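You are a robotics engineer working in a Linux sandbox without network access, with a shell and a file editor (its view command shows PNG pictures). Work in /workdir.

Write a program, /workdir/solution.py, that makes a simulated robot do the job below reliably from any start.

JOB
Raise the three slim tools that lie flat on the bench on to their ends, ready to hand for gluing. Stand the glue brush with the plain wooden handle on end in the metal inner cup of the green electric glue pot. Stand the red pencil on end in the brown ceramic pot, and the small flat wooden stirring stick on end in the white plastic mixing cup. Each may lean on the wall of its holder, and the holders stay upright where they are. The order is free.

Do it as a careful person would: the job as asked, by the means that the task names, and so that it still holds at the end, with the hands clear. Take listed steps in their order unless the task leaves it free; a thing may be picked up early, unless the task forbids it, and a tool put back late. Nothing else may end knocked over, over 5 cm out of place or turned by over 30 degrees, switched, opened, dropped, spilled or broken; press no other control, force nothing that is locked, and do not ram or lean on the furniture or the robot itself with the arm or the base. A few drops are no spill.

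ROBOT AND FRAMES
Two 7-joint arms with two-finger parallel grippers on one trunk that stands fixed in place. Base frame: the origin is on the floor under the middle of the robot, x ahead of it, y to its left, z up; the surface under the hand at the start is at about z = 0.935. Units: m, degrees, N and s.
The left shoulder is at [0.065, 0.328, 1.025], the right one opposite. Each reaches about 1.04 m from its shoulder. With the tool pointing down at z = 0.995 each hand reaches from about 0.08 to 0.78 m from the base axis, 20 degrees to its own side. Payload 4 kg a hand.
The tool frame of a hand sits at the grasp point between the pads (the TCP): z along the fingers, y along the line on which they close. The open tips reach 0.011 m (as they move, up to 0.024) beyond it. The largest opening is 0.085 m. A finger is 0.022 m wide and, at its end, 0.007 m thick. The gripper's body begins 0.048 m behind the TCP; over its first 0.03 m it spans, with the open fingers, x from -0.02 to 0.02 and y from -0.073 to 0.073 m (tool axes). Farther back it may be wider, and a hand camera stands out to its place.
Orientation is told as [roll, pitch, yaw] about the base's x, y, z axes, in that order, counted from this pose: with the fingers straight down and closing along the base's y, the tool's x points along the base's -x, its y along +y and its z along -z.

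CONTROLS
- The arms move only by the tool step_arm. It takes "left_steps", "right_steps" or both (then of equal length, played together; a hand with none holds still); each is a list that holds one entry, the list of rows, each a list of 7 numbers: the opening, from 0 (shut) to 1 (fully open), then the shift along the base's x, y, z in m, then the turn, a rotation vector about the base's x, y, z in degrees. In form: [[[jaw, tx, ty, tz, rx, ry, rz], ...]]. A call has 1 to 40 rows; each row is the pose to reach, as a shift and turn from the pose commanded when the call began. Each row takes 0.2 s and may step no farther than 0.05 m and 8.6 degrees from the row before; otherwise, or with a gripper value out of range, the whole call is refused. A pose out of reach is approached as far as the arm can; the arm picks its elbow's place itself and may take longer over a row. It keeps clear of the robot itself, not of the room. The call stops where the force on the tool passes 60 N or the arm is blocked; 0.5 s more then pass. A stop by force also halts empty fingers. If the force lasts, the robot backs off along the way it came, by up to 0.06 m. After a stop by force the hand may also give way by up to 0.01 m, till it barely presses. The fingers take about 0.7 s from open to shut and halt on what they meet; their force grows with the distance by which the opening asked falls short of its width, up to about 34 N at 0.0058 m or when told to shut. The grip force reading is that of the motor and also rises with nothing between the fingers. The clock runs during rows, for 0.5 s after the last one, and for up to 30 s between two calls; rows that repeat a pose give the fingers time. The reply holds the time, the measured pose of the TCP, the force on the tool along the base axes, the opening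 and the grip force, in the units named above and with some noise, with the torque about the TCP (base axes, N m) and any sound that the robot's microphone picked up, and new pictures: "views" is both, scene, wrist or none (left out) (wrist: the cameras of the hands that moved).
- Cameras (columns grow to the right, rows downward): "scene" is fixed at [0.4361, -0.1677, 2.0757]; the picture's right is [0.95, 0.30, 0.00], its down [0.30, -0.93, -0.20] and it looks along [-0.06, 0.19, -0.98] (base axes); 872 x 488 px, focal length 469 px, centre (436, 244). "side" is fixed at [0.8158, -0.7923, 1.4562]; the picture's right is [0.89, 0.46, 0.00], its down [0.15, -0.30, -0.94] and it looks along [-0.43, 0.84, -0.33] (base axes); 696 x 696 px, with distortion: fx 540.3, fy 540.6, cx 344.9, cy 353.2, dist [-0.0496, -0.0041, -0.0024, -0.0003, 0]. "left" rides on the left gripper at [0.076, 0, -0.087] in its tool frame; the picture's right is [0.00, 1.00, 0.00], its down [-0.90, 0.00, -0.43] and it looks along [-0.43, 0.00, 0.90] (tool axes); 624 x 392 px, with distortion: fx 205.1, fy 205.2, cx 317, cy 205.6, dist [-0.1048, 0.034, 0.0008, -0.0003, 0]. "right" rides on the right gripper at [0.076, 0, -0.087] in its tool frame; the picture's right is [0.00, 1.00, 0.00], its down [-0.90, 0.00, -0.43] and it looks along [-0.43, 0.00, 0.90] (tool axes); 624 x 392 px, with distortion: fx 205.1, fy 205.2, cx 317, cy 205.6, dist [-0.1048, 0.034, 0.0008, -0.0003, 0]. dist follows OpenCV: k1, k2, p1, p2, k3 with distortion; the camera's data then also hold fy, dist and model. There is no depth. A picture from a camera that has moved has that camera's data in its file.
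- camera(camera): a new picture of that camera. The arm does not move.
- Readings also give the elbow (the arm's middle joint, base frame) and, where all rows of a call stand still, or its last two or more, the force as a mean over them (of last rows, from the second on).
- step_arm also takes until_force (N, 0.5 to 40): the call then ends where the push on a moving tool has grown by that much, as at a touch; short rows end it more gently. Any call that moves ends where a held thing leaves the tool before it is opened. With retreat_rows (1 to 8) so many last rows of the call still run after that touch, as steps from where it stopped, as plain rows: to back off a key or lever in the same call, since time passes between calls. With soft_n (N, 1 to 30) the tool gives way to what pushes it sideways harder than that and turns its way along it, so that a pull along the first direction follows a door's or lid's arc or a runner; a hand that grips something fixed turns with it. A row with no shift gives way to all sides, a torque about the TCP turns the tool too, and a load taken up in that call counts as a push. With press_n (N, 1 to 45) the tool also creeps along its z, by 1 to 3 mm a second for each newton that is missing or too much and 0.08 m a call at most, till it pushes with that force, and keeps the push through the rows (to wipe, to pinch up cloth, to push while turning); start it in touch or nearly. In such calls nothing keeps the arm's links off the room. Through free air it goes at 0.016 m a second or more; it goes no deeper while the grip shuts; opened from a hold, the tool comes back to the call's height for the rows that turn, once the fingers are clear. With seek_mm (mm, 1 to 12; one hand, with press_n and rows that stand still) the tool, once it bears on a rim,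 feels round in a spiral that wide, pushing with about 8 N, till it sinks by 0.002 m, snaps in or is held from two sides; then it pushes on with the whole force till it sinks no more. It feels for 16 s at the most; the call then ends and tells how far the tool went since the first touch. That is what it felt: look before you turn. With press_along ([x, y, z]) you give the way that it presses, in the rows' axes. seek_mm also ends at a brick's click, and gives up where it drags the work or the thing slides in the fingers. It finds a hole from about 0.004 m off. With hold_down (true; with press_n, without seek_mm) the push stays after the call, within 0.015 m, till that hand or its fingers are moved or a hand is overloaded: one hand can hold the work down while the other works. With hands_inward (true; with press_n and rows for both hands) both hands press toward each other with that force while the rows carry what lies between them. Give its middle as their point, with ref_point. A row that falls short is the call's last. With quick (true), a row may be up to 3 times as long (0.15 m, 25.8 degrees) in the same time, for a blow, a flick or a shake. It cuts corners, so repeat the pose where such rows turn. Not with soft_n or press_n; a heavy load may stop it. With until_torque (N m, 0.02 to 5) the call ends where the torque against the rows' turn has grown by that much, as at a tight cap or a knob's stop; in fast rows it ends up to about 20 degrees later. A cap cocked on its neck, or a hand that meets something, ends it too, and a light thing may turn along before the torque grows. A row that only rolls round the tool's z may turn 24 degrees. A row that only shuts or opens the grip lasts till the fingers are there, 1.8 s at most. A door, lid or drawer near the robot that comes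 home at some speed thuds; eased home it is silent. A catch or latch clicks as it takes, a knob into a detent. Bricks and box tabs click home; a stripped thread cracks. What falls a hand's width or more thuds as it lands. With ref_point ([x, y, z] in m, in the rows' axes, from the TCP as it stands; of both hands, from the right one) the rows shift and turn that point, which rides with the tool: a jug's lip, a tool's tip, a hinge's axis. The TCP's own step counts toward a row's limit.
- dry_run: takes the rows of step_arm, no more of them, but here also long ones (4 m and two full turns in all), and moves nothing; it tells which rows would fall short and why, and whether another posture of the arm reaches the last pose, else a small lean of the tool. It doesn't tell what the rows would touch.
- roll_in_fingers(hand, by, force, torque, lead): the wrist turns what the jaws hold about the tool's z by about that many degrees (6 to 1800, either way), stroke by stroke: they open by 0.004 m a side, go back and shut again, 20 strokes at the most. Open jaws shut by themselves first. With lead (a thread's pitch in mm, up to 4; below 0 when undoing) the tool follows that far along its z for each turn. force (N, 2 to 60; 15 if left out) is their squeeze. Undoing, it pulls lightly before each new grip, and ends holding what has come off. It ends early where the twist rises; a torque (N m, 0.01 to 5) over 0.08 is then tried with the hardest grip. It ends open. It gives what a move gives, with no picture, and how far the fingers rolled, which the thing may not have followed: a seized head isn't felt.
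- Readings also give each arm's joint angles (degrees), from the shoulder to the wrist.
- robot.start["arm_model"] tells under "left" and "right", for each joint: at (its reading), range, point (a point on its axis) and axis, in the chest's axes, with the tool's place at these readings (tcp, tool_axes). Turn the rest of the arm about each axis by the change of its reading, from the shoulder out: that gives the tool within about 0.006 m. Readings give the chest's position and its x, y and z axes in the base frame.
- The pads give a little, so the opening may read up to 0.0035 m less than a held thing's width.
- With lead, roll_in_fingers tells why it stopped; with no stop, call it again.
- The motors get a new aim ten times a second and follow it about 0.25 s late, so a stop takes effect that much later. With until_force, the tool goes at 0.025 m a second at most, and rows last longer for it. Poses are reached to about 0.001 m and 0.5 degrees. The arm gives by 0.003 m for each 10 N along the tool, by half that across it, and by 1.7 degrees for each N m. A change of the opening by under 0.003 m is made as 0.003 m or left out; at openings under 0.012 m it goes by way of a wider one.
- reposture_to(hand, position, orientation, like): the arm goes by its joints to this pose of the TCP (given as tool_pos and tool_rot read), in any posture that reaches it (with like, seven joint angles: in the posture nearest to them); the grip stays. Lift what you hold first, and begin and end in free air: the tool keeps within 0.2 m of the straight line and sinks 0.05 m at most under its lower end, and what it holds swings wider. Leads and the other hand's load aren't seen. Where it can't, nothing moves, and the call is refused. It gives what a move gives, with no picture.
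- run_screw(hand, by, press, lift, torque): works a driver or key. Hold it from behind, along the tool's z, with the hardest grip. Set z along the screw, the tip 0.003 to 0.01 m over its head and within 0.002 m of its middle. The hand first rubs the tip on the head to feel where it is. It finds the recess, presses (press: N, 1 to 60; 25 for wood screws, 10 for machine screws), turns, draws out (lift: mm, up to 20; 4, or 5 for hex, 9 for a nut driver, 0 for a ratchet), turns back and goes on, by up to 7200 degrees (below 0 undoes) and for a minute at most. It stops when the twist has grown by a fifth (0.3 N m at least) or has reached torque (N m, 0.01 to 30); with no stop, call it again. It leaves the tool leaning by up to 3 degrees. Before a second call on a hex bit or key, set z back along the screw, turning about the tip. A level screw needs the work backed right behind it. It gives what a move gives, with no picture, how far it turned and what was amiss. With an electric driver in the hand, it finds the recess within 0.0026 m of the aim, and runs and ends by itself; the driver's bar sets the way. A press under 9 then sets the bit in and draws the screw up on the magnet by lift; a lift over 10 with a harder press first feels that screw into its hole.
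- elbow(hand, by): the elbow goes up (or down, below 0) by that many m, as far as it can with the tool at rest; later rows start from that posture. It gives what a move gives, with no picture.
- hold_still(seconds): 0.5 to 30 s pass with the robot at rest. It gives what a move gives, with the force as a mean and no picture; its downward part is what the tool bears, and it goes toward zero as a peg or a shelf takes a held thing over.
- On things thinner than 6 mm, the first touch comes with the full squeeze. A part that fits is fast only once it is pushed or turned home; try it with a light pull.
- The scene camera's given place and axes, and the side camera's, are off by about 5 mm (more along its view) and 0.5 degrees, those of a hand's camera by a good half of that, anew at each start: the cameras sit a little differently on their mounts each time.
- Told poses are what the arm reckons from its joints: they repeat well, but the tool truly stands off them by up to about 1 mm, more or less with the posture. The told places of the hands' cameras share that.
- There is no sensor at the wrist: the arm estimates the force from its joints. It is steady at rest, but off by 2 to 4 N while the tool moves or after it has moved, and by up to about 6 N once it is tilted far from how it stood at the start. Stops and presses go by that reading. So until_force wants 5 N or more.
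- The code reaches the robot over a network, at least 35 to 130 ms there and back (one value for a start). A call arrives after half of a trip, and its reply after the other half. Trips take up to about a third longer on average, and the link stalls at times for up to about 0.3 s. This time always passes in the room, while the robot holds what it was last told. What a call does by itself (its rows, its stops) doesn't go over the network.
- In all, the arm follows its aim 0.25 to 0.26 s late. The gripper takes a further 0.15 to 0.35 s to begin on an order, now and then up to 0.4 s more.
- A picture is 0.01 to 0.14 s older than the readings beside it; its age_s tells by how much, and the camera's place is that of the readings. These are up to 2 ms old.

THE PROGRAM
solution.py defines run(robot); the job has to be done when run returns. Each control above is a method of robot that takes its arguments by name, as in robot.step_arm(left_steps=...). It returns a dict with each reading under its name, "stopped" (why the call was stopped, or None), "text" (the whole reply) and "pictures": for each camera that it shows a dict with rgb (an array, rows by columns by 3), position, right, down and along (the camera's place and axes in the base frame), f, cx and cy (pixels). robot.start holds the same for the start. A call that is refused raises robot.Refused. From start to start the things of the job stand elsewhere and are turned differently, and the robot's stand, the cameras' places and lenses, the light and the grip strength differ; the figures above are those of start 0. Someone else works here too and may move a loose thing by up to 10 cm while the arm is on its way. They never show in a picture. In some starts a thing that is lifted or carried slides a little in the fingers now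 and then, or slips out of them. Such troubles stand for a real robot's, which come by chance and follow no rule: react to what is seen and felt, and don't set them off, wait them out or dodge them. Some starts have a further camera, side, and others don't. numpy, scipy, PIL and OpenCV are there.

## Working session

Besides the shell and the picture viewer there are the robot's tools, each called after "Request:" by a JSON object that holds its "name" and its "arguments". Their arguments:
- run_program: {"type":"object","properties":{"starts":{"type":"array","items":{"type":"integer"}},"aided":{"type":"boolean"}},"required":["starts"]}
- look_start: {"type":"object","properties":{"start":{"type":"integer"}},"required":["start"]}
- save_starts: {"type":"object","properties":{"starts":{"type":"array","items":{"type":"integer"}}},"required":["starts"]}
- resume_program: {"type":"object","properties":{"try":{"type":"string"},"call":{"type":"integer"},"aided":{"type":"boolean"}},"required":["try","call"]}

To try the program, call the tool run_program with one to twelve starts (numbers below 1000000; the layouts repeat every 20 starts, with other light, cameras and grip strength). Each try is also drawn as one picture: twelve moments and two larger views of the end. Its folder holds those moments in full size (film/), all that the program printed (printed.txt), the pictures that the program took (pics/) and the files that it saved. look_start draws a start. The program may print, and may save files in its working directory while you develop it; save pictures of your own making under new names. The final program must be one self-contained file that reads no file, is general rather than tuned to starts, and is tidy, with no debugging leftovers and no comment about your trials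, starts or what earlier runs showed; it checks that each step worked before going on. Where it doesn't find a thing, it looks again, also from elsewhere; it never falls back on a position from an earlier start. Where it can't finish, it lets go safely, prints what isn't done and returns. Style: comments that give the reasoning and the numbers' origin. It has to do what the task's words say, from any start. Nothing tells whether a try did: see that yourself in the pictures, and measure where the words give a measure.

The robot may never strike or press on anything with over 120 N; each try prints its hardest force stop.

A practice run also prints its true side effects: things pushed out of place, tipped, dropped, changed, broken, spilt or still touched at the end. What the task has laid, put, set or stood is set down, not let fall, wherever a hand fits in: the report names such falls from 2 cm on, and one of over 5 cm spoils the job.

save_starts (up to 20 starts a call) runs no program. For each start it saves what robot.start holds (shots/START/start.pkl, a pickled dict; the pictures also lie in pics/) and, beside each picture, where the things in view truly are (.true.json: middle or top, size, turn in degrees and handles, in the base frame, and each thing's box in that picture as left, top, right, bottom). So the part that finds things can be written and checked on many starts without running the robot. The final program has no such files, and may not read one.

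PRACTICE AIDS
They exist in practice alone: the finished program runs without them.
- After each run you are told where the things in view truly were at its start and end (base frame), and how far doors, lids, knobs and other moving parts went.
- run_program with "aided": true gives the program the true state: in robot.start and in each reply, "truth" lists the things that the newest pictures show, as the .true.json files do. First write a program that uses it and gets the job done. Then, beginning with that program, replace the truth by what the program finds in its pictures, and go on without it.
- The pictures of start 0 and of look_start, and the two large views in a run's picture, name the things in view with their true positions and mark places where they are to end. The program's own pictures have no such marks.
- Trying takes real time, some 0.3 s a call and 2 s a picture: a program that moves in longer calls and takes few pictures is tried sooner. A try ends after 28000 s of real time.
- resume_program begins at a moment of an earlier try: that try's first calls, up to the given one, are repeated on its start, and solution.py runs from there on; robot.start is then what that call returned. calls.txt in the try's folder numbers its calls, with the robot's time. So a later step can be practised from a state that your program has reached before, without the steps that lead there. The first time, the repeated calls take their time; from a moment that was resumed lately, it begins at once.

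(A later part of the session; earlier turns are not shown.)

```bash
cd /workdir; ls; wc -l dev/*.py; cat dev/build.sh; cat dev/p1_head.py dev/p2_see.py
```

```text
__pycache__
dev
dev_bak_008
pics
runs
shots
solution.py
start0
truth.py
    59 dev/aided1.py
    25 dev/base0.py
    18 dev/cam.py
  1089 dev/clean.py
    10 dev/data.py
     9 dev/ed.py
    17 dev/fitctl.py
    33 dev/kin0.py
     8 dev/lib.py
    14 dev/mont.py
    81 dev/p1_head.py
   216 dev/p2_see.py
   341 dev/p3_plan.py
   135 dev/p4_move.py
   316 dev/p5_job.py
    11 dev/show.py
    88 dev/spy.py
    13 dev/sum1.py
    29 dev/t_plan.py
    17 dev/t_plan2.py
    36 dev/t_pot.py
    15 dev/t_prof.py
    16 dev/t_rim.py
    47 dev/t_rod.py
    24 dev/t_stand.py
    17 dev/x_dry.py
    14 dev/x_lift.py
  2698 total
#!/bin/bash
cd /workdir
cat dev/p1_head.py dev/p2_see.py dev/p3_plan.py dev/p4_move.py dev/p5_job.py > dev/clean.py
if [ "$1" = clean ]; then cp dev/clean.py solution.py; else
cat dev/clean.py dev/spy.py > solution.py; python3 -c "print('EXPERIMENT='+repr(open('$1').read() if '$1' else ''))" >> solution.py; fi
python3 -m py_compile solution.py && wc -l solution.py
"""Stand the glue brush, the pencil and the stirring stick on end in their holders.

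For each tool: find it and its holder, plan a pinch near its upper end, look again from close by,
grip, swing it upright, look at tool and holder once more, lower it to the holder's floor, let go
and see that it stands. All lengths are in m, all angles in degrees, places in the base frame.
"""
import contextlib
import itertools
from collections import namedtuple

import cv2
import numpy as np
from scipy import ndimage
from scipy.spatial import distance
from scipy.spatial.transform import Rotation

# ---------------------------------------------------------------------------------------------
# The things. Sizes are those of the things themselves; every place is found in the pictures.
# ---------------------------------------------------------------------------------------------
BENCH = 0.935                   # height of the bench top, from the task
UP = np.array([0.0, 0.0, 1.0])

# A cue compares two rings about a holder's axis at the height of its rim (0: well inside, 1: just
# inside, 2: the rim, 3: just outside). The first exceeds the second by so much in this mix of the
# channels (bright, red, yellow). Each figure is about half of what pictures usually show.
Cue = namedtuple("Cue", "ring other mix contrast")
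BRIGHT, WARM, METAL = (1, 0, 0), (0, 1, 1), (1, -2, -2)

# radius and rim: of the mouth. gap: between the rings of the cues; it spans the wall as it shows.
# floor: height of the inside floor. A tool is let go with its foot off the axis by offset, close to
# the wall, and leaning on toward it by lean, so that it all but touches the rim. So steep, its foot
# doesn't slide away, as it would from the middle.
Holder = namedtuple("Holder", "name radius rim gap floor lean offset cues")
POT = Holder("glue pot", 0.0535, BENCH + 0.150, 0.005, BENCH + 0.0535, 8.5, 0.029,
             (Cue(2, 3, METAL, 0.15), Cue(2, 1, BRIGHT, 0.10)))                 # a thin bright ring
JAR = Holder("brown pot", 0.028, BENCH + 0.085, 0.004, BENCH + 0.005, 5.7, 0.012,
             (Cue(2, 1, BRIGHT, 0.55), Cue(2, 0, BRIGHT, 0.55)))                # a dark disc
CUP = Holder("mixing cup", 0.038, BENCH + 0.085, 0.003, BENCH + 0.005, 8.5, 0.020,
             (Cue(3, 1, WARM, 0.15), Cue(2, 3, METAL, 0.30), Cue(2, 0, BRIGHT, 0.10)))  # grey disc

# A part of a tool reaches from begin to end, counted from the foot. It differs from the bench on
# both its sides by low to high in the channels (bright, red, yellow), and has this share in a match.
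Part = namedtuple("Part", "begin end share low high")

# holds: distances from the middle, toward the upper end, at which the tool may be pinched.
Tool = namedtuple("Tool", "name length width thick holds holder parts")
BRUSH = Tool("glue brush", 0.200, 0.014, 0.016, (0.040, 0.055, 0.070), POT, (
    Part(0.000, 0.026, 0.25, (0.20, -0.10, 0.12), (2.50, 0.15, 0.70)),          # yellow bristles
    Part(0.028, 0.055, 0.30, (-1.40, -0.35, -0.45), (1.00, -0.07, -0.04)),      # grey ferrule
    Part(0.057, 0.200, 0.45, (0.25, -0.04, -0.02), (3.00, 0.30, 0.50))))        # wooden handle
PENCIL = Tool("pencil", 0.172, 0.008, 0.008, (0.032, 0.046, 0.060), JAR, (
    Part(0.012, 0.149, 0.90, (-2.00, 0.22, -0.60), (0.90, 1.50, 0.20)),         # red lacquer
    Part(0.151, 0.162, 0.10, (-1.00, -0.35, -0.45), (1.00, 0.02, -0.04))))      # grey ferrule
STICK = Tool("stirring stick", 0.160, 0.012, 0.006, (0.034, 0.047, 0.060), CUP, (
    Part(0.000, 0.160, 1.00, (0.24, -0.06, -0.06), (0.75, 0.10, 0.16)),))       # pale wood
TOOLS = (BRUSH, STICK, PENCIL)

# A tool in space: its lower end (the brush's bristles) and the unit vector from there to its top.
Rod = namedtuple("Rod", "foot axis")


def unit(v):
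    return v / np.linalg.norm(v, axis=-1, keepdims=True)


def heading(angle):
    """The level unit vector at this angle from the base's x."""
    a = np.radians(angle)
    return np.stack([np.cos(a), np.sin(a), 0 * a], -1)


def wrap(angle):
    return (angle + 180.0) % 360.0 - 180.0


def along_rod(rod, length, count):
    """Evenly spaced points from foot to top; rods may be stacked along leading axes."""
    steps = np.linspace(0, length, count)[:, None]
    return rod.foot[..., None, :] + steps * rod.axis[..., None, :]


# ---------------------------------------------------------------------------------------------
# Seeing
# ---------------------------------------------------------------------------------------------
class View:
    """A picture that can be read at points in space. Its three channels are logarithms, so their
    differences between neighbouring places depend on neither exposure nor colour cast."""

    def __init__(self, picture, opening=None):
        self.position = np.array(picture["position"], np.float32)
        self.axes = np.array([picture["right"], picture["down"], picture["along"]], np.float32)
        self.focal = picture["f"], picture.get("fy", picture["f"])
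        self.centre = picture["cx"], picture["cy"]
        self.lens = picture.get("dist", [0.0] * 5)
        r, g, b = np.moveaxis(np.log(picture["rgb"].astype(np.float32) + 8), -1, 0)
        self.channels = np.dstack([(r + g + b) / 3, r - g, g - b])      # bright, red, yellow
        if opening is not None:
            self.hide_fingers(opening)

    def pixels(self, local):
        """Columns and rows of points given in the camera's axes."""
        depth = np.maximum(local[..., 2], 1e-3)
        x, y = local[..., 0] / depth, local[..., 1] / depth
        k1, k2, p1, p2, k3 = self.lens
        r = np.minimum(x * x + y * y, 4.5)      # beyond the corners the polynomial may fold back
        gain = 1 + r * (k1 + r * (k2 + r * k3)) + 2 * (p1 * y + p2 * x) * (r < 4.5)
        return (self.centre[0] + self.focal[0] * (x * gain + p2 * r),
                self.centre[1] + self.focal[1] * (y * gain + p1 * r))

    def hide_fingers(self, opening):
        """Blanks the hand's own fingers and palm. Their outline is measured in a hand's picture,
        in focal lengths from its centre; the fingers part by 4.5 of these for each m of opening."""
        rows, columns = np.indices(self.channels.shape[:2])
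        aside = np.abs(columns - self.centre[0]) / self.focal[0] - 4.5 * opening
        down = (rows - self.centre[1]) / self.focal[1]
        edge = np.interp(aside, [0.11, 0.20, 0.37, 1.05], [0.10, 0.33, 0.35, 0.92])
        self.channels[((aside > -0.015) & (down > edge)) | (down > 0.72)] = np.nan

    def hide(self, tool, rod):
        """Blanks a tool that is in the way, with a few pixels to spare."""
        mask = np.zeros(self.channels.shape[:2], np.uint8)
        for point in along_rod(rod, tool.length, 80):
            local = self.axes @ (point - self.position)
            size = 2.5 + self.focal[0] * tool.width / 2 / local[2]
            cv2.circle(mask, np.int32(np.round(self.pixels(local))).tolist(), round(size), 1, -1)
        self.channels[mask > 0] = np.nan
        return self

    def at(self, points):
        """The channels at a grid of points (rows, columns, 3); nan where they aren't in view."""
        local = (points.astype(np.float32) - self.position) @ self.axes.T
        columns, rows = self.pixels(local)
        return cv2.remap(self.channels, np.float32(columns), np.float32(rows), cv2.INTER_LINEAR,
                         borderValue=(np.nan,) * 3)

    def bench_colour(self, centre):
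        """The bench's channels about this point: of what is there, it is the brighter half."""
        span = np.linspace(-0.12, 0.12, 25)
        colours = self.at(level_grid(centre, 0.0, span, span)).reshape(-1, 3)
        colours = colours[~np.isnan(colours[:, 0])]
        if not len(colours):
            return np.zeros(3, np.float32)
        return np.median(colours[colours[:, 0] >= np.median(colours[:, 0])], 0)

    def error(self, point):
        """How far off a place at a known height may be: the camera's place and aim are off by
        about 1.5 % of its distance, and a slanting view draws that out over the bench."""
        sight = self.position - point
        return 0.015 * np.linalg.norm(sight) / max(unit(sight)[2], 0.1) ** 2

    def grain(self, point):
        """The size of a pixel at this point."""
        return np.linalg.norm(point - self.position) / self.focal[0]


UNSEEN = 0.3                    # what a hidden piece counts in a match that runs from 0 to 1
SOFT = (0.22, 0.08, 0.10)       # so far off a part's colours, it counts nothing
BENCH_SPREAD = (0.8, 0.15, 0.18)    # so far the bench's own channels vary, with shadows


def level_grid(centre, angle, along, across):
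    return (np.float32(centre + along[:, None] * heading(angle))[:, None]
            + np.float32(across[:, None] * heading(angle + 90)))


def peak(score, places):
    """The best score, and the middle of the places around it that score all but as well."""
    weight = np.maximum(0, score - score.max() + 0.02)
    regions = ndimage.label(weight > 0, np.ones((3,) * score.ndim))[0]
    top = regions == regions.flat[score.argmax()]
    return score.max(), weight[top] @ places[top] / weight[top].sum()


def match_rim(view, holder, near, reach, step, possible):
    """The score and the place [x, y] of the best match for the holder's rim about near."""
    centre = np.array([*near, holder.rim])
    gap = max(holder.gap, 1.3 * view.grain(centre))
    radii = holder.radius + np.array([-0.55 * holder.radius, -gap, 0, gap])
    margin, count = int(radii[-1] / step) + 2, round(reach / step)
    span = np.arange(-count - margin, count + margin + 1) * step
    grid = level_grid(centre, 0.0, span, span)
    flat = view.at(grid)
    mixes = [flat @ np.float32(cue.mix) / cue.contrast for cue in holder.cues]
    total, seen, directions = 0, 0, heading(np.arange(0, 360, 10.0))[:, :2]
    for direction in directions:
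        rings = [np.s_[i:i + 2 * count + 1, j:j + 2 * count + 1]
                 for i, j in margin + np.int32(np.round(radii[:, None] * direction / step))]
        fits = [mix[rings[cue.ring]] - mix[rings[cue.other]] for mix, cue in zip(mixes, holder.cues)]
        shown = ~np.isnan(fits[0])
        total = total + np.where(shown, np.clip(np.fmin.reduce(fits), -0.3, 1), 0)
        seen = seen + shown
    score = total / np.maximum(seen, 0.65 * len(directions))     # a part of the rim may be hidden
    places = grid[margin:-margin, margin:-margin, :2]
    return peak(score * possible(places), places)


def has_green_housing(view, place):
    """Tells the glue pot from other metal rings. A seventh to a half of the way round its housing
    shows, and is greener than anything else about."""
    ring = np.array([*place, POT.rim - 0.06]) + 0.075 * heading(np.arange(0, 360, 10.0))
    return np.mean(view.at(ring[None])[..., 1] < -0.05) > 0.08


def part_fits(flat, bench, tool, step, gap):
    """For a strip of picture whose columns run along the tool: how well each spot, held against
    its two sides, looks like each of the tool's parts. The outermost columns are used up."""
    flank = round((tool.width / 2 + gap) / step)
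    core = np.ones(2 * round(0.25 * tool.width / step) + 1, np.float32)
    smooth = np.float32([0.25, 0.5, 0.25])
    middle = np.stack(cv2.split(cv2.sepFilter2D(flat, -1, core / len(core), smooth)))
    sides = np.stack(cv2.split(cv2.sepFilter2D(flat, -1, smooth, smooth)))
    if tool is PENCIL:          # a glint may whiten its top facet, but not those beside it
        across = np.ones((1, 2 * round(0.003 / step) + 1), np.uint8)
        middle[1] = cv2.dilate(np.nan_to_num(flat[..., 1]), across)
    # A tool may overhang the bench's edge. Where something else is beside it, the bench stands in.
    bench = bench[:, None, None]
    foreign = (np.abs(sides - bench) > np.float32(BENCH_SPREAD)[:, None, None]).any(0)
    sides = np.where(foreign, bench, sides)
    left, right = (middle - np.roll(sides, shift, 2) for shift in (flank, -flank))
    for difference in (left, right):
        difference[0] += 2.5 * difference[2]    # knots and shade darken wood, but make it yellower
    least, most = np.minimum(left, right), np.maximum(left, right)
    most[0] = least[0]          # one side may lie in the tool's shadow
    # With the bench on one side only, a bright strip may be no more than the edge itself.
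    trust = 1 - np.float32(0.4) * (np.roll(foreign, flank, 1) ^ np.roll(foreign, -flank, 1))
    for part in tool.parts:
        low, high, soft = np.float32([part.low, part.high, SOFT])[..., None, None]
        fit = trust * np.clip(1 - (np.maximum(low - least, most - high) / soft).max(0), 0, 1)
        yield part, np.where(np.isnan(fit), np.float32(UNSEEN), fit)


def match_rod(view, tool, near, reach, angles, step, possible):
    """The score and [x, y of the middle, angle from foot to top] of the lying tool's best match."""
    centre = np.array([*near, BENCH + 0.7 * tool.thick])
    gap, pace = max(0.003, 1.3 * view.grain(centre)), 2 * step      # pace: along the tool
    half, beyond = round(tool.length / 2 / pace), round(0.016 / pace)
    count, margin = round(reach / pace), round((tool.width / 2 + gap) / step)
    along = np.arange(-count - half - beyond, count + half + beyond + 1) * pace
    across = np.arange(-2 * count - margin, 2 * count + margin + 1) * step
    bench, scores, places = view.bench_colour(centre), [], []
    for angle in angles:
        grid, score = level_grid(centre, angle, along, across), 0
        for part, fit in part_fits(view.at(grid), bench, tool, step, gap):
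            first, last = (beyond + round(2 * half * at / tool.length) for at in (part.begin, part.end))
            # What runs on beyond a part's end is something longer, like a piano key.
            windows = [(first, last, 1.0), (first - beyond, first, -0.2), (last, last + beyond, -0.2)]
            sums = np.cumsum(fit[:, margin:-margin], 0)
            for a, b, weight in windows:
                mean = (sums[b:][:2 * count + 1] - sums[a:][:2 * count + 1]) / (b - a)
                score = score + part.share * weight * mean
        place = grid[half + beyond:-half - beyond, margin:-margin]
        place[..., 2] = angle
        scores.append(score * possible(place[..., :2]))
        places.append(place)
    return peak(np.array(scores), np.array(places))


def match(view, thing, near, reach, possible):
    """Searches the square about near coarsely, and then the best place in it finely."""
    if isinstance(thing, Holder):
        place = match_rim(view, thing, near, reach, 0.002, possible)[1]
        score, place = match_rim(view, thing, place, 0.004, 0.0005, possible)
        return score * (thing is not POT or has_green_housing(view, place)), place
    angles = np.arange(0, 180 if thing is STICK else 360, 4.0)
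    place = match_rod(view, thing, near, reach, angles, 0.0025, possible)[1]
    return match_rod(view, thing, place[:2], 0.012, place[2] + np.arange(-4, 4.1, 0.5), 0.0007, possible)


def match_standing(view, tool, centre):
    """For each way in which the tool can lean in its holder: how well the picture shows it so.
    An upright tool is lit from the side and seen against anything, so all that is asked is a
    strip of its width and of one colour, wood's or lacquer's, that differs from both its sides."""
    holder = tool.holder
    inner = holder.radius - tool.width / 2
    ring = heading(np.arange(0, 360, 6.0))
    disc = np.array([[x, y, 0] for x, y in itertools.product(np.linspace(-1, 1, 15), repeat=2)
                     if np.hypot(x, y) <= 1])
    rest = np.repeat(np.array([*centre, holder.rim]) + inner * ring, len(disc), 0)
    foot = np.tile(np.array([*centre, holder.floor]) + inner * disc, (len(ring), 1))
    axis = unit(rest - foot)
    # From the rim up to 0.025 short of the top, where a pencil's lacquer ends.
    steps = np.linspace(0.003, tool.length - 0.025 - np.linalg.norm(rest - foot, axis=1), 12).T
    points = rest[:, None] + steps[..., None] * axis[:, None]
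    across = np.cross(axis, unit(rest - view.position))[:, None]
    side, scale, scores = unit(across), np.float32([0.25, 0.10, 0.10]), []
    least_red = np.nanmedian(view.channels[..., 1]) + (0.25 if tool is PENCIL else -0.03)
    for error in (-0.003, 0.0, 0.003):      # of the camera's place
        middle, *flanks = (view.at(points + side * (error + k * (tool.width / 2 + 0.003)))
                           for k in (0, 1, -1))
        apart = np.minimum(*[np.linalg.norm((middle - flank) / scale, axis=-1) for flank in flanks])
        drift = np.linalg.norm((middle - middle[:, 5:6]) / scale, axis=-1)
        fit = np.clip(np.minimum(apart, 2.5 - drift), 0, 1) * (middle[..., 1] > least_red)
        scores.append(np.nan_to_num(fit, nan=UNSEEN).mean(1))
    # Seen within 30 degrees of end-on, any speck would pass for the tool.
    return np.max(scores, 0) * (np.linalg.norm(across[:, 0], axis=1) > 0.5)
```

```bash
cd /workdir; cat dev/p3_plan.py dev/p4_move.py
```

```text
# ---------------------------------------------------------------------------------------------
# Planning. A pose is [x, y, z, yaw, pitch, bank]. Pitch swings the hand about the line on which
# the fingers close, which is what stands a pinched tool up; bank then leans it to the side.
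# ---------------------------------------------------------------------------------------------
DOWN = np.diag([-1.0, 1.0, -1.0])   # the tool's axes at roll = pitch = yaw = 0
FULL = 0.085                        # largest opening
PICK_OPENING = 0.032                # 0.009 to spare on each side of the widest tool
RELEASE_OPENING = 0.040
TIP_REACH = 0.024                   # of the nearly shut fingertips beyond the TCP
TIP_HALF = 0.011                    # half a finger's width
HOVER = 0.10                        # above the pinch: fingertips and tool clear the small holders
TRAVEL = BENCH + 0.235              # TCP height at which the fingertips clear a standing pencil
OVER_RIM = 0.03                     # of the tool's foot, before it is lowered
DRAW_BACK = 0.07                    # along the fingers, after letting go
CAMERA_AT = np.array([0.076, 0.0, -0.087])      # in the tool frame, from the task
MAST = (-0.07, 0.0)                 # of the robot's head, as measured in the scene pictures
OWN_GAP = 0.125                     # the robot halts a link this near its mast or its other arm
SIDES = {"left": 1.0, "right": -1.0}
REJECT = 1000.0                     # a plan that costs this much is not carried out


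def rotation(rpy):
    return Rotation.from_euler("xyz", rpy, degrees=True).as_matrix() @ DOWN


def axes_of(pose):
    """The tool's axes as columns, for poses stacked in any shape."""
    ahead, pitch, bank = heading(pose[..., 3]), np.radians(pose[..., 4:5]), np.radians(pose[..., 5:])
    up = np.cos(bank) * UP - np.sin(bank) * np.cross(UP, ahead)
    x = -np.cos(pitch) * ahead + np.sin(pitch) * up
    z = -np.sin(pitch) * ahead - np.cos(pitch) * up
    return np.stack([x, np.cross(z, x), z], -1)


def pose_of(position, axes):
    yaw, bank, pitch = Rotation.from_matrix(axes @ DOWN).as_euler("ZXY", degrees=True)
    return np.array([*position, yaw, pitch, bank])


def to_world(pose, points):
    """Points in the tool frame, (..., n, 3), placed by poses (..., 6)."""
    return pose[..., None, :3] + points @ np.swapaxes(axes_of(pose), -1, -2)


def placed(pose, held):
    """Where a rod that is held so in the tool frame is when the hand is at the pose."""
    return Rod(pose[:3] + axes_of(pose) @ held.foot, axes_of(pose) @ held.axis)


def with_yaw_near(pose, other):
    return np.array([*pose[:3], other[3] + wrap(pose[3] - other[3]), *pose[4:]])


def raised(pose, by):
    out = np.array(pose, float)
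    out[..., 2] += by
    return out


def at_least(pose, height):
    return raised(pose, np.maximum(0.0, height - pose[..., 2]))


def backed(pose, by):
    """The pose drawn back along the fingers."""
    out = np.array(pose, float)
    out[..., :3] -= by * axes_of(pose)[..., 2]
    return out


def between(corners, counts):
    """Straight legs through corner poses, with so many steps each: (..., sum(counts), 6)."""
    legs = [a[..., None, :] + np.arange(1, n + 1)[:, None] / n * (b - a)[..., None, :]
            for a, b, n in zip(corners, corners[1:], counts)]
    return np.concatenate(legs, -2)


def parking(hand):
    """Beside the work, high enough to swing the hand round, and out of the scene camera's way."""
    return np.array([0.29, 0.46 * SIDES[hand], BENCH + 0.255])


class Arm:
    """The arm's kinematics, to tell beforehand how near a path takes each joint to its end."""

    def __init__(self, start, hand):
        model, chest = start["arm_model"][hand], np.array(start["chest axes"])
        origin = np.array(start["chest position"])
        self.at = np.array(model["at"])
        self.low, self.high = np.array(model["range"]).T
        self.points = origin + np.array(model["point"] + [model["tcp"]]) @ chest
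        self.axes = unit(np.array(model["axis"]) @ chest)
        self.tool = (np.array(model["tool_axes"]) @ chest).T
        self.cross = [np.cross(np.eye(3), axis) for axis in self.axes]
        self.postures = self.parked_postures(hand)
        # Its links have to keep off the mast and off the other arm, parked as its mirror image.
        mast = np.array([[*MAST, z] for z in np.arange(1.1, 1.7, 0.07)])
        self.obstacles = np.vstack([mast, self.links(self.forward(self.postures)[0])[0] * [1, -1, 1]])

    def forward(self, q):
        """For joint angles (n, 7): points on the 7 axes and the TCP, the axes, the tool's axes."""
        angle = np.radians(q - self.at)[..., None, None]
        turn = np.broadcast_to(np.eye(3), (len(q), 3, 3))
        points, axes = [np.broadcast_to(self.points[0], (len(q), 3))], []
        for j, k in enumerate(self.cross):
            axes.append(turn @ self.axes[j])
            turn = turn @ (np.eye(3) + np.sin(angle[:, j]) * k + (1 - np.cos(angle[:, j])) * (k @ k))
            points.append(points[-1] + turn @ (self.points[j + 1] - self.points[j]))
        return np.stack(points, 1), np.stack(axes, 1), turn @ self.tool

    @staticmethod
    def links(points):
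        """Points 0.07 apart or so from the shoulder by the elbow and the wrist to the TCP."""
        return between([points[:, joint] for joint in (1, 3, 5, 7)], [6, 5, 4])

    def step(self, q, pose):
        """The smallest joint move toward the pose: the arm's own way of following rows."""
        points, axes, tool = self.forward(q)
        twist = 0.5 * np.cross(tool, axes_of(pose), axis=1).sum(2)
        error = np.concatenate([pose[:, :3] - points[:, 7], twist], 1)
        jacobian = np.concatenate([np.cross(axes, points[:, 7:] - points[:, :7]), axes], 2)
        gram = np.swapaxes(jacobian, 1, 2) @ jacobian + 1e-4 * np.eye(6)
        return np.degrees(jacobian @ np.linalg.solve(gram, error[..., None]))[..., 0], points

    def follow(self, q, paths):
        """Joint angles at the end of paths (n, steps, 6), and what each path costs the joints."""
        spare, low, near = np.full((3, len(q)), np.inf)
        jerk, miss = np.zeros((2, len(q)))
        for pose in np.swapaxes(paths, 0, 1):
            before = q
            for _ in range(2):
                move, points = self.step(q, pose)
                q = q + np.clip(move, -40, 40)
            spare = np.minimum(spare, np.minimum(q - self.low, self.high - q).min(1))
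            jerk = np.maximum(jerk, np.abs(q - before).max(1))
            miss = np.maximum(miss, np.linalg.norm(points[:, 7] - pose[:, :3], axis=1))
            low = np.minimum(low, points[:, 3, 2])
            apart = distance.cdist(self.links(points).reshape(-1, 3), self.obstacles)
            near = np.minimum(near, apart.reshape(len(q), -1).min(1))
        # 15 degrees to spare cover the few by which the arm departs from this model. Big joint
        # moves for a small step mean a singular posture. The elbow is to stay over everything.
        cost = (np.maximum(0, 15 - spare) ** 2 / 15 + 0.3 * np.maximum(0, jerk - 22)
                + 100 * np.maximum(0, BENCH + 0.30 - low) + crowding(near - OWN_GAP, 0.09))
        return q, cost + REJECT * ((spare < 2) | (miss > 0.02) | (near < OWN_GAP))

    def parked_postures(self, hand):
        """Postures at the parking place with the elbow up and out: shoulder and wrist bent either
        way, each with the hand rolled to four angles across the last joint's range."""
        q = np.array([[-110.0, 18.0, -115.0, 86.0, 17.0, 98.0, 60.0]])
        pose = np.array([[*parking(hand), 90 * SIDES[hand], 0.0, 0.0]])
        for _ in range(20):
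            q = q + 0.5 * self.step(q, pose)[0]
        q1, q2, q3, q4, q5, q6, _ = q[0]
        return np.array([[*shoulder, q4, *wrist, roll]
                         for shoulder in ((q1, q2, q3), (q1 + 180, -q2, q3 + 180))
                         for wrist in ((q5, q6), (q5 - 180, -q6)) for roll in (-135, -45, 45, 135)])

    def pose(self, q):
        points, _, tool = self.forward(q[None])
        return pose_of(points[0, 7], tool[0])


def hand_spheres(opening):
    """Spheres [x, y, z, radius] in the tool frame that cover the hand, as seen from the side."""
    half = opening / 2
    spheres = [[0, 0, -0.095, 0.042], [0, 0, -0.14, 0.046], [0, 0, -0.19, 0.046],   # palm, wrist
               [0, 0, -0.24, 0.048], [0, 0, -0.30, 0.060],
               [-0.038, 0, -0.10, 0.032], [0.078, 0, -0.098, 0.027]]                # boxes on it
    for s in (1, -1):
        spheres += [[0.006, s * (half + 0.003), 0.017, 0.007],                      # fingertip
                    [-0.006, s * (half + 0.003), 0.017, 0.007],
                    [0, s * (half + 0.005), 0.0, 0.012],
                    [0, s * (half + 0.018), -0.022, 0.016],                         # linkage
                    [0, s * (half / 2 + 0.037), -0.043, 0.017],
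                    [0, s * 0.054, -0.066, 0.017], [0, s * 0.018, -0.048, 0.022],
                    [0.075, s * 0.028, -0.147, 0.026]]                              # white plate
    return np.array(spheres)


class Room:
    """What hand and tool must keep off: upright cylinders, balls and the back of the bench."""

    def __init__(self, pot):
        # Posts are [x, y, radius, top]. These are the robot's mast and shoulders.
        self.posts = [[*MAST, 0.06, 2.0], [0.06, 0.33, 0.06, 1.09], [0.06, -0.33, 0.06, 1.09]]
        self.balls = []     # [x, y, z, radius]
        # Till the glue pot is found, the hands keep to the front two thirds of their reach.
        self.clutter, self.shelf = 0.42, 0.60
        if pot is not None:
            # As measured in the pictures: the piano keys and trays begin 0.235 before the pot's
            # axis and the shelf 0.04. Then its housing, the thermometer on its far rim, the glue
            # jar and the bottles.
            x, y = pot
            self.clutter, self.shelf = x - 0.235, x - 0.04
            self.posts += [[x, y, 0.080, BENCH + 0.130], [x + 0.05, y, 0.012, BENCH + 0.195],
                           [x - 0.01, y + 0.20, 0.040, BENCH + 0.10],
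                           [x + 0.11, y + 0.31, 0.11, BENCH + 0.30]]

    def gaps(self, points):
        """The distance from each point to the nearest obstacle (the bench top is not one)."""
        x, y, z = np.moveaxis(points.astype(np.float32), -1, 0)

        def corner(side, above):
            outside = np.hypot(np.maximum(side, 0), np.maximum(above, 0))
            return outside + np.minimum(np.maximum(side, above), 0)

        # The keys and trays are up to 0.055 high; the shelf's brackets end 0.44 above the bench.
        gap = np.minimum(corner(self.clutter - x, z - BENCH - 0.055),
                         corner(self.shelf - x, BENCH + 0.44 - z))
        for px, py, radius, top in self.posts:
            gap = np.minimum(gap, corner(np.hypot(x - px, y - py) - radius, z - top))
        for px, py, pz, radius in self.balls:
            gap = np.minimum(gap, np.sqrt((x - px) ** 2 + (y - py) ** 2 + (z - pz) ** 2) - radius)
        return gap

    def hand_gap(self, poses, opening):
        """The hand's least clearance along paths (n, steps, 6); only fingers may near the bench."""
        spheres = hand_spheres(opening)
        points = to_world(poses, spheres[:, :3])
        over_bench = np.where(spheres[:, 2] < -0.03, points[..., 2] - BENCH, 1.0)
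        return (np.minimum(self.gaps(points), over_bench) - spheres[:, 3]).min((-1, -2))

    def tool_gap(self, poses, held, tool):
        """The least clearance of the held tool (rods in the tool frame, one for each path)."""
        points = to_world(poses, along_rod(held, tool.length, 8)[:, None])
        return (np.minimum(self.gaps(points), points[..., 2] - BENCH) - tool.width / 2).min((-1, -2))


def crowding(gap, wanted):
    """The cost of a clearance: none at the wanted one, 20 at a touch, and rising fast beyond."""
    return 20 * np.maximum(0, 1 - gap / wanted) ** 2 + 4000 * np.maximum(0, -gap)


def viewing_pose(target, yaw, pitch, away):
    """The poses from which the hand's camera sees the target straight along the fingers, which is
    the middle of the part of its picture that they leave free."""
    pose = np.stack(np.broadcast_arrays(0.0, 0.0, 0.0, yaw, pitch, 0.0), -1)
    pose[..., :3] = target - axes_of(pose) @ (CAMERA_AT + [0, 0, away])
    return pose


# flip: the end that lies as the rod's top goes down. tilt: of the fingers toward the end that goes
# down; the hand's camera is on that side too, so that it sees the holder. hold: as in Tool.holds.
Pinch = namedtuple("Pinch", "flip tilt hold")


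def pinch_pose(tool, rod, pinch):
    """The pose that pinches the lying rod, and the rod as it then sits in the tool frame."""
    middle = rod.foot + rod.axis * tool.length / 2
    axis = -rod.axis if pinch.flip else rod.axis
    tilt = np.radians(pinch.tilt)
    position = middle + axis * (pinch.hold + TIP_REACH * np.sin(tilt))
    # The lowest corner of the pads goes right down to the bench: the stick is only 0.006 thick.
    position[2] = BENCH + 0.0005 + TIP_REACH * np.cos(tilt) + TIP_HALF * np.sin(tilt)
    pose = np.array([*position, np.degrees(np.arctan2(axis[1], axis[0])), pinch.tilt, 0.0])
    axes = axes_of(pose)
    return pose, Rod((middle - axis * tool.length / 2 - position) @ axes, axis @ axes)


def standing_pose(holder, centre, held, yaw, aside, offset):
    """The poses at which held rods stand in the holder. They lean away from the hand, so that it
    can draw back freely, or by the angle aside to its left or right."""
    slant = np.degrees(np.arctan2(-held.axis[..., 0], -held.axis[..., 2]))
    ahead, left, _ = np.moveaxis(heading(aside), -1, 0) * holder.lean
    pose = np.stack(np.broadcast_arrays(0.0, 0.0, 0.0, yaw, -ahead - slant, -left), -1)
    foot = to_world(pose, held.foot[..., None, :])[..., 0, :]
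    lean = unit(to_world(pose, held.axis[..., None, :])[..., 0, :] * [1, 1, 0])
    pose[..., :3] = np.array([*centre, holder.floor + 0.002]) + offset * lean - foot
    return pose


def plan_carry(arm, room, tool, centre, q, begin, held, humps=(0.0, 0.06)):
    """For n arms that hold the tool at the poses begin: m ways into the holder for each. Returns
    their costs (n, m) and corners (n, m, 4, 6): on the way, viewing the holder, over it, standing."""
    holder = tool.holder
    asides = (-60.0, 60.0) if holder is POT else (0.0,)
    which, turn, aside, hump = [g.ravel() for g in np.meshgrid(
        np.arange(len(q)), np.arange(-240.0, 241.0, 20.0), asides, humps, indexing="ij")]
    held = Rod(held.foot[which], held.axis[which])
    stand, over = (standing_pose(holder, centre, held, begin[which, 3] + turn, aside, offset)
                   for offset in (holder.offset, 0.0))      # the foot enters by the mouth's middle
    over = raised(over, holder.rim - holder.floor + OVER_RIM)
    view = viewing_pose(np.array([*centre, holder.rim]), stand[:, 3], -42.0, 0.24)
    via = raised((begin[which] + view) / 2, hump)
    way = between([begin[which], via, view, over], [8, 8, 4])
    last = between([over, stand, backed(stand, DRAW_BACK)], [3, 2])
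    cost = arm.follow(q[which], np.concatenate([way, last], 1))[1] + np.abs(turn) / 90 + 20 * hump
    ok = cost < REJECT
    cost[ok] += (crowding(room.hand_gap(way[ok, 1::2], tool.width), 0.04)
                 + crowding(room.hand_gap(last[ok], RELEASE_OPENING), 0.025)
                 + crowding(room.tool_gap(way[ok], Rod(held.foot[ok], held.axis[ok]), tool), 0.022))
    if holder is POT:
        # The brush is to lean on the rim well away from the thermometer at the pot's far side.
        lean = unit(to_world(stand, held.axis[:, None])[:, 0, :2] - stand[:, :2])
        cost += 30 * np.maximum(0, lean[:, 0] - np.cos(np.radians(65)))
    return cost.reshape(len(q), -1), np.stack([via, view, over, stand], 1).reshape(len(q), -1, 4, 6)


Plan = namedtuple("Plan", "cost hand pinch posture pose carry")


def plan_pick(hand, room, tool, rod, centre):
    """The ways in which this hand can fetch the tool and stand it up. It may set out as it stands
    (posture None), or after changing to one of its parked postures."""
    flips = (False,) if tool is BRUSH else (False, True)    # the bristles go into the glue
    pinches = [Pinch(*p) for p in itertools.product(flips, (0, 15, 30), tool.holds)]
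    poses, helds = zip(*[pinch_pose(tool, rod, pinch) for pinch in pinches])
    poses, held = np.array(poses), Rod(*map(np.array, zip(*helds)))
    cost = crowding(room.hand_gap(between([raised(poses, HOVER), poses], [6]), PICK_OPENING), 0.02)
    # Upright pads have the longest hold on the tool, and near its middle the least twist to bear.
    cost += [p.tilt / 15 + 60 * (p.hold - tool.holds[0]) for p in pinches]

    postures = np.vstack([hand.joints, hand.arm.postures])
    starts = np.array([hand.aim] + [hand.arm.pose(q) for q in hand.arm.postures])
    i, j, k = np.indices((len(pinches), len(postures), 2)).reshape(3, -1)
    goal = poses[i].copy()
    turn = wrap(goal[:, 3] - starts[j, 3])
    goal[:, 3] = starts[j, 3] + turn - k * 360 * np.sign(turn)      # the short or the long way round
    keep = np.abs(goal[:, 3] - starts[j, 3]) < np.where(j == 0, 270, 120)
    i, j, goal = i[keep], j[keep], goal[keep]
    way = between(approach(starts[j], goal) + [goal, raised(goal, HOVER)], [2, 16, 3, 3, 3])
    q, strain = hand.arm.follow(postures[j], way)
    cost = cost[i] + strain + 4 * (j > 0) + np.abs(goal[:, 3] - starts[j, 3]) / 180

    best = np.argsort(cost)[:200]
    best = best[cost[best] < REJECT]
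    if not len(best):
        return []
    i, j, goal = i[best], j[best], goal[best]
    costs, carries = plan_carry(hand.arm, room, tool, centre, q[best], raised(goal, HOVER),
                                Rod(held.foot[i], held.axis[i]), humps=(0.02,))
    cost = cost[best] + costs.min(1)
    return [Plan(cost[n], hand, pinches[i[n]], postures[j[n]] if j[n] else None, goal[n],
                 carries[n, costs[n].argmin()]) for n in np.flatnonzero(cost < REJECT)]


def approach(start, goal):
    """The corners of the way from start to hovering over goal: up, across and down."""
    return [start, at_least(start, TRAVEL), at_least(goal, TRAVEL), raised(goal, HOVER)]


# ---------------------------------------------------------------------------------------------
# Moving
# ---------------------------------------------------------------------------------------------
class Setback(Exception):
    """A step didn't work. The hands make safe, and the next attempt begins with a new look."""


class Hand:
    """One arm and its gripper: turns paths into rows and keeps the latest readings."""

    def __init__(self, robot, name):
        self.robot, self.name, self.arm = robot, name, Arm(robot.start, name)
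        self.jaw = FULL
        self.note(robot.start)
        self.aim = self.pose        # the pose last commanded; its yaw runs on beyond half a turn
        self.trail = []             # the poses passed since the last pinch

    def note(self, reply):
        self.stopped = reply.get("stopped")
        self.pose = pose_of(reply[self.name + "_tool_pos"], rotation(reply[self.name + "_tool_rot"]))
        self.joints = np.array(reply[self.name + "_joint angles"])
        self.elbow = np.array(reply[self.name + "_elbow"])
        self.opening = reply[self.name + "_opening"]

    def holding(self):
        return self.jaw == 0 and self.opening > 0.003       # empty fingers read 0

    def rows(self, poses):
        """The poses as the argument of a call: shifts and turns from the pose last commanded."""
        turns = Rotation.from_matrix(axes_of(poses) @ axes_of(self.aim).T).as_rotvec(degrees=True)
        rows = np.c_[np.full(len(poses), self.jaw / FULL), poses[:, :3] - self.aim[:3], turns]
        return {self.name + "_steps": [rows.tolist()]}

    def can_pass(self, corners):
        """The robot's own word on a path, which covers what the model of the arm leaves out."""
        poses = between([self.aim, *corners], [40 // len(corners)] * len(corners))
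        try:
            return "fall short" not in self.robot.dry_run(**self.rows(poses))["text"]
        except self.robot.Refused:      # too long to be tried out: the model has to do
            return True

    def play(self, poses, **options):
        """Runs the poses as rows. True on arrival."""
        for first in range(0, len(poses), 40):
            part = poses[first:first + 40]
            self.note(self.robot.step_arm(**self.rows(part), views="none", **options))
            # How far the hand is from each row, with 0.002 m counted for a degree.
            turned = Rotation.from_matrix(axes_of(part) @ axes_of(self.pose).T).magnitude()
            off = np.maximum(np.linalg.norm(part[:, :3] - self.pose[:3], axis=1), np.degrees(turned) / 500)
            if self.stopped or off[-1] > 0.006:
                self.aim = with_yaw_near(self.pose, part[off.argmin()])
                self.trail += [*part[:off.argmin()], self.aim]
                return False
            self.aim = part[-1]
            self.trail += list(part)
        return True

    def move(self, corners, pace=1.0, **options):
        """Along straight legs through the corners, easing in and out. True on arrival."""
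        poses = np.vstack([self.aim, *corners])
        step = np.diff(poses, axis=0)
        # A row may be 0.05 and 8.6 degrees long; this stays a fifth below that.
        effort = np.maximum(np.linalg.norm(step[:, :3], axis=1) / 0.04,
                            (np.hypot(step[:, 3], step[:, 4]) + np.abs(step[:, 5])) / 7.0) / pace
        done = np.r_[0, np.cumsum(effort + 1e-9)]
        count = int(np.ceil(done[-1])) + 2
        speed = np.minimum(1, (np.minimum(np.arange(count), np.arange(count)[::-1]) + 1) / 3)
        at = np.cumsum(speed) / speed.sum() * done[-1]
        return self.play(np.stack([np.interp(at, done, column) for column in poses.T], 1), **options)

    def go(self, corners, pace=1.0):
        """A move through free air, which has to arrive."""
        if not self.move(corners, pace):
            raise Setback(f"the {self.name} hand didn't arrive ({self.stopped or 'out of reach'})")

    def grip(self, opening):
        """The fingers take up to 0.75 s to begin and 0.7 s to move: 5 rows and the pause after."""
        self.jaw = opening
        self.play(np.tile(self.aim, (5, 1)))

    def reposture(self, q):
        pose = self.arm.pose(q)
        angles = Rotation.from_matrix(axes_of(pose) @ DOWN).as_euler("xyz", degrees=True)
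        try:
            self.note(self.robot.reposture_to(hand=self.name, position=pose[:3].tolist(),
                                              orientation=angles.tolist(), like=q.tolist()))
        except self.robot.Refused:
            return False
        self.aim = with_yaw_near(self.pose, pose)
        return not self.stopped

    def look(self):
        return View(self.robot.camera(camera=self.name)["pictures"][self.name], self.opening)

    def turns(self):
        """Yaws to choose among: a full turn and a little more about the present one."""
        return self.aim[3] + np.arange(-200.0, 201.0, 20.0)

    def travel(self, room, goals, extra=0.0):
        """Up to the height of free travel, and on to the one of the goals that suits best."""
        start = np.tile(self.aim, (len(goals), 1))
        above = at_least(start, TRAVEL)
        way = between([start, above, goals], [3, 20])
        cost = (self.arm.follow(np.tile(self.joints, (len(goals), 1)), way)[1] + extra
                + crowding(room.hand_gap(way[:, 2:], self.jaw), 0.03)
                + np.abs(goals[:, 3] - start[:, 3]) / 90)
        return cost.min() < REJECT and self.move([above[0], goals[cost.argmin()]])

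    def parked(self):
        return np.linalg.norm(self.pose[:3] - parking(self.name)) < 0.02

    def park(self, room):
        """Takes the hand beside the work, and the elbow out beyond the shoulder."""
        goals = np.array([[*parking(self.name), yaw, 0, 0] for yaw in self.turns()])
        if not (self.parked() or self.travel(room, goals)):
            # No straight way there: by the joints then, from high enough for their wider swing.
            self.move([at_least(self.aim, TRAVEL + 0.06)])
        if not self.parked() or self.elbow[1] * SIDES[self.name] < 0.38:
            nearest = np.linalg.norm(self.arm.postures - self.joints, axis=1).argsort()
            if not any(self.reposture(q) for q in self.arm.postures[nearest[:6]]) and not self.parked():
                raise Setback(f"the {self.name} hand can't get out of the way")

    def make_safe(self):
        """Lays a held tool down again where it was picked up, and draws the hand up from there."""
        if self.holding():
            pinch, way = self.trail[0], self.trail[:0:-1]
            if self.move([pose for pose in way if pose[2] > pinch[2] + 0.02], 0.7):
                self.move([pinch], 0.1, until_force=8)
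            if self.holding() and self.pose[2] > pinch[2] + 0.02:
                return          # better kept in the hand than let fall
        if self.jaw == 0:
            self.grip(PICK_OPENING)
        self.move([at_least(self.aim, BENCH + HOVER + TIP_REACH)], 0.5)
```

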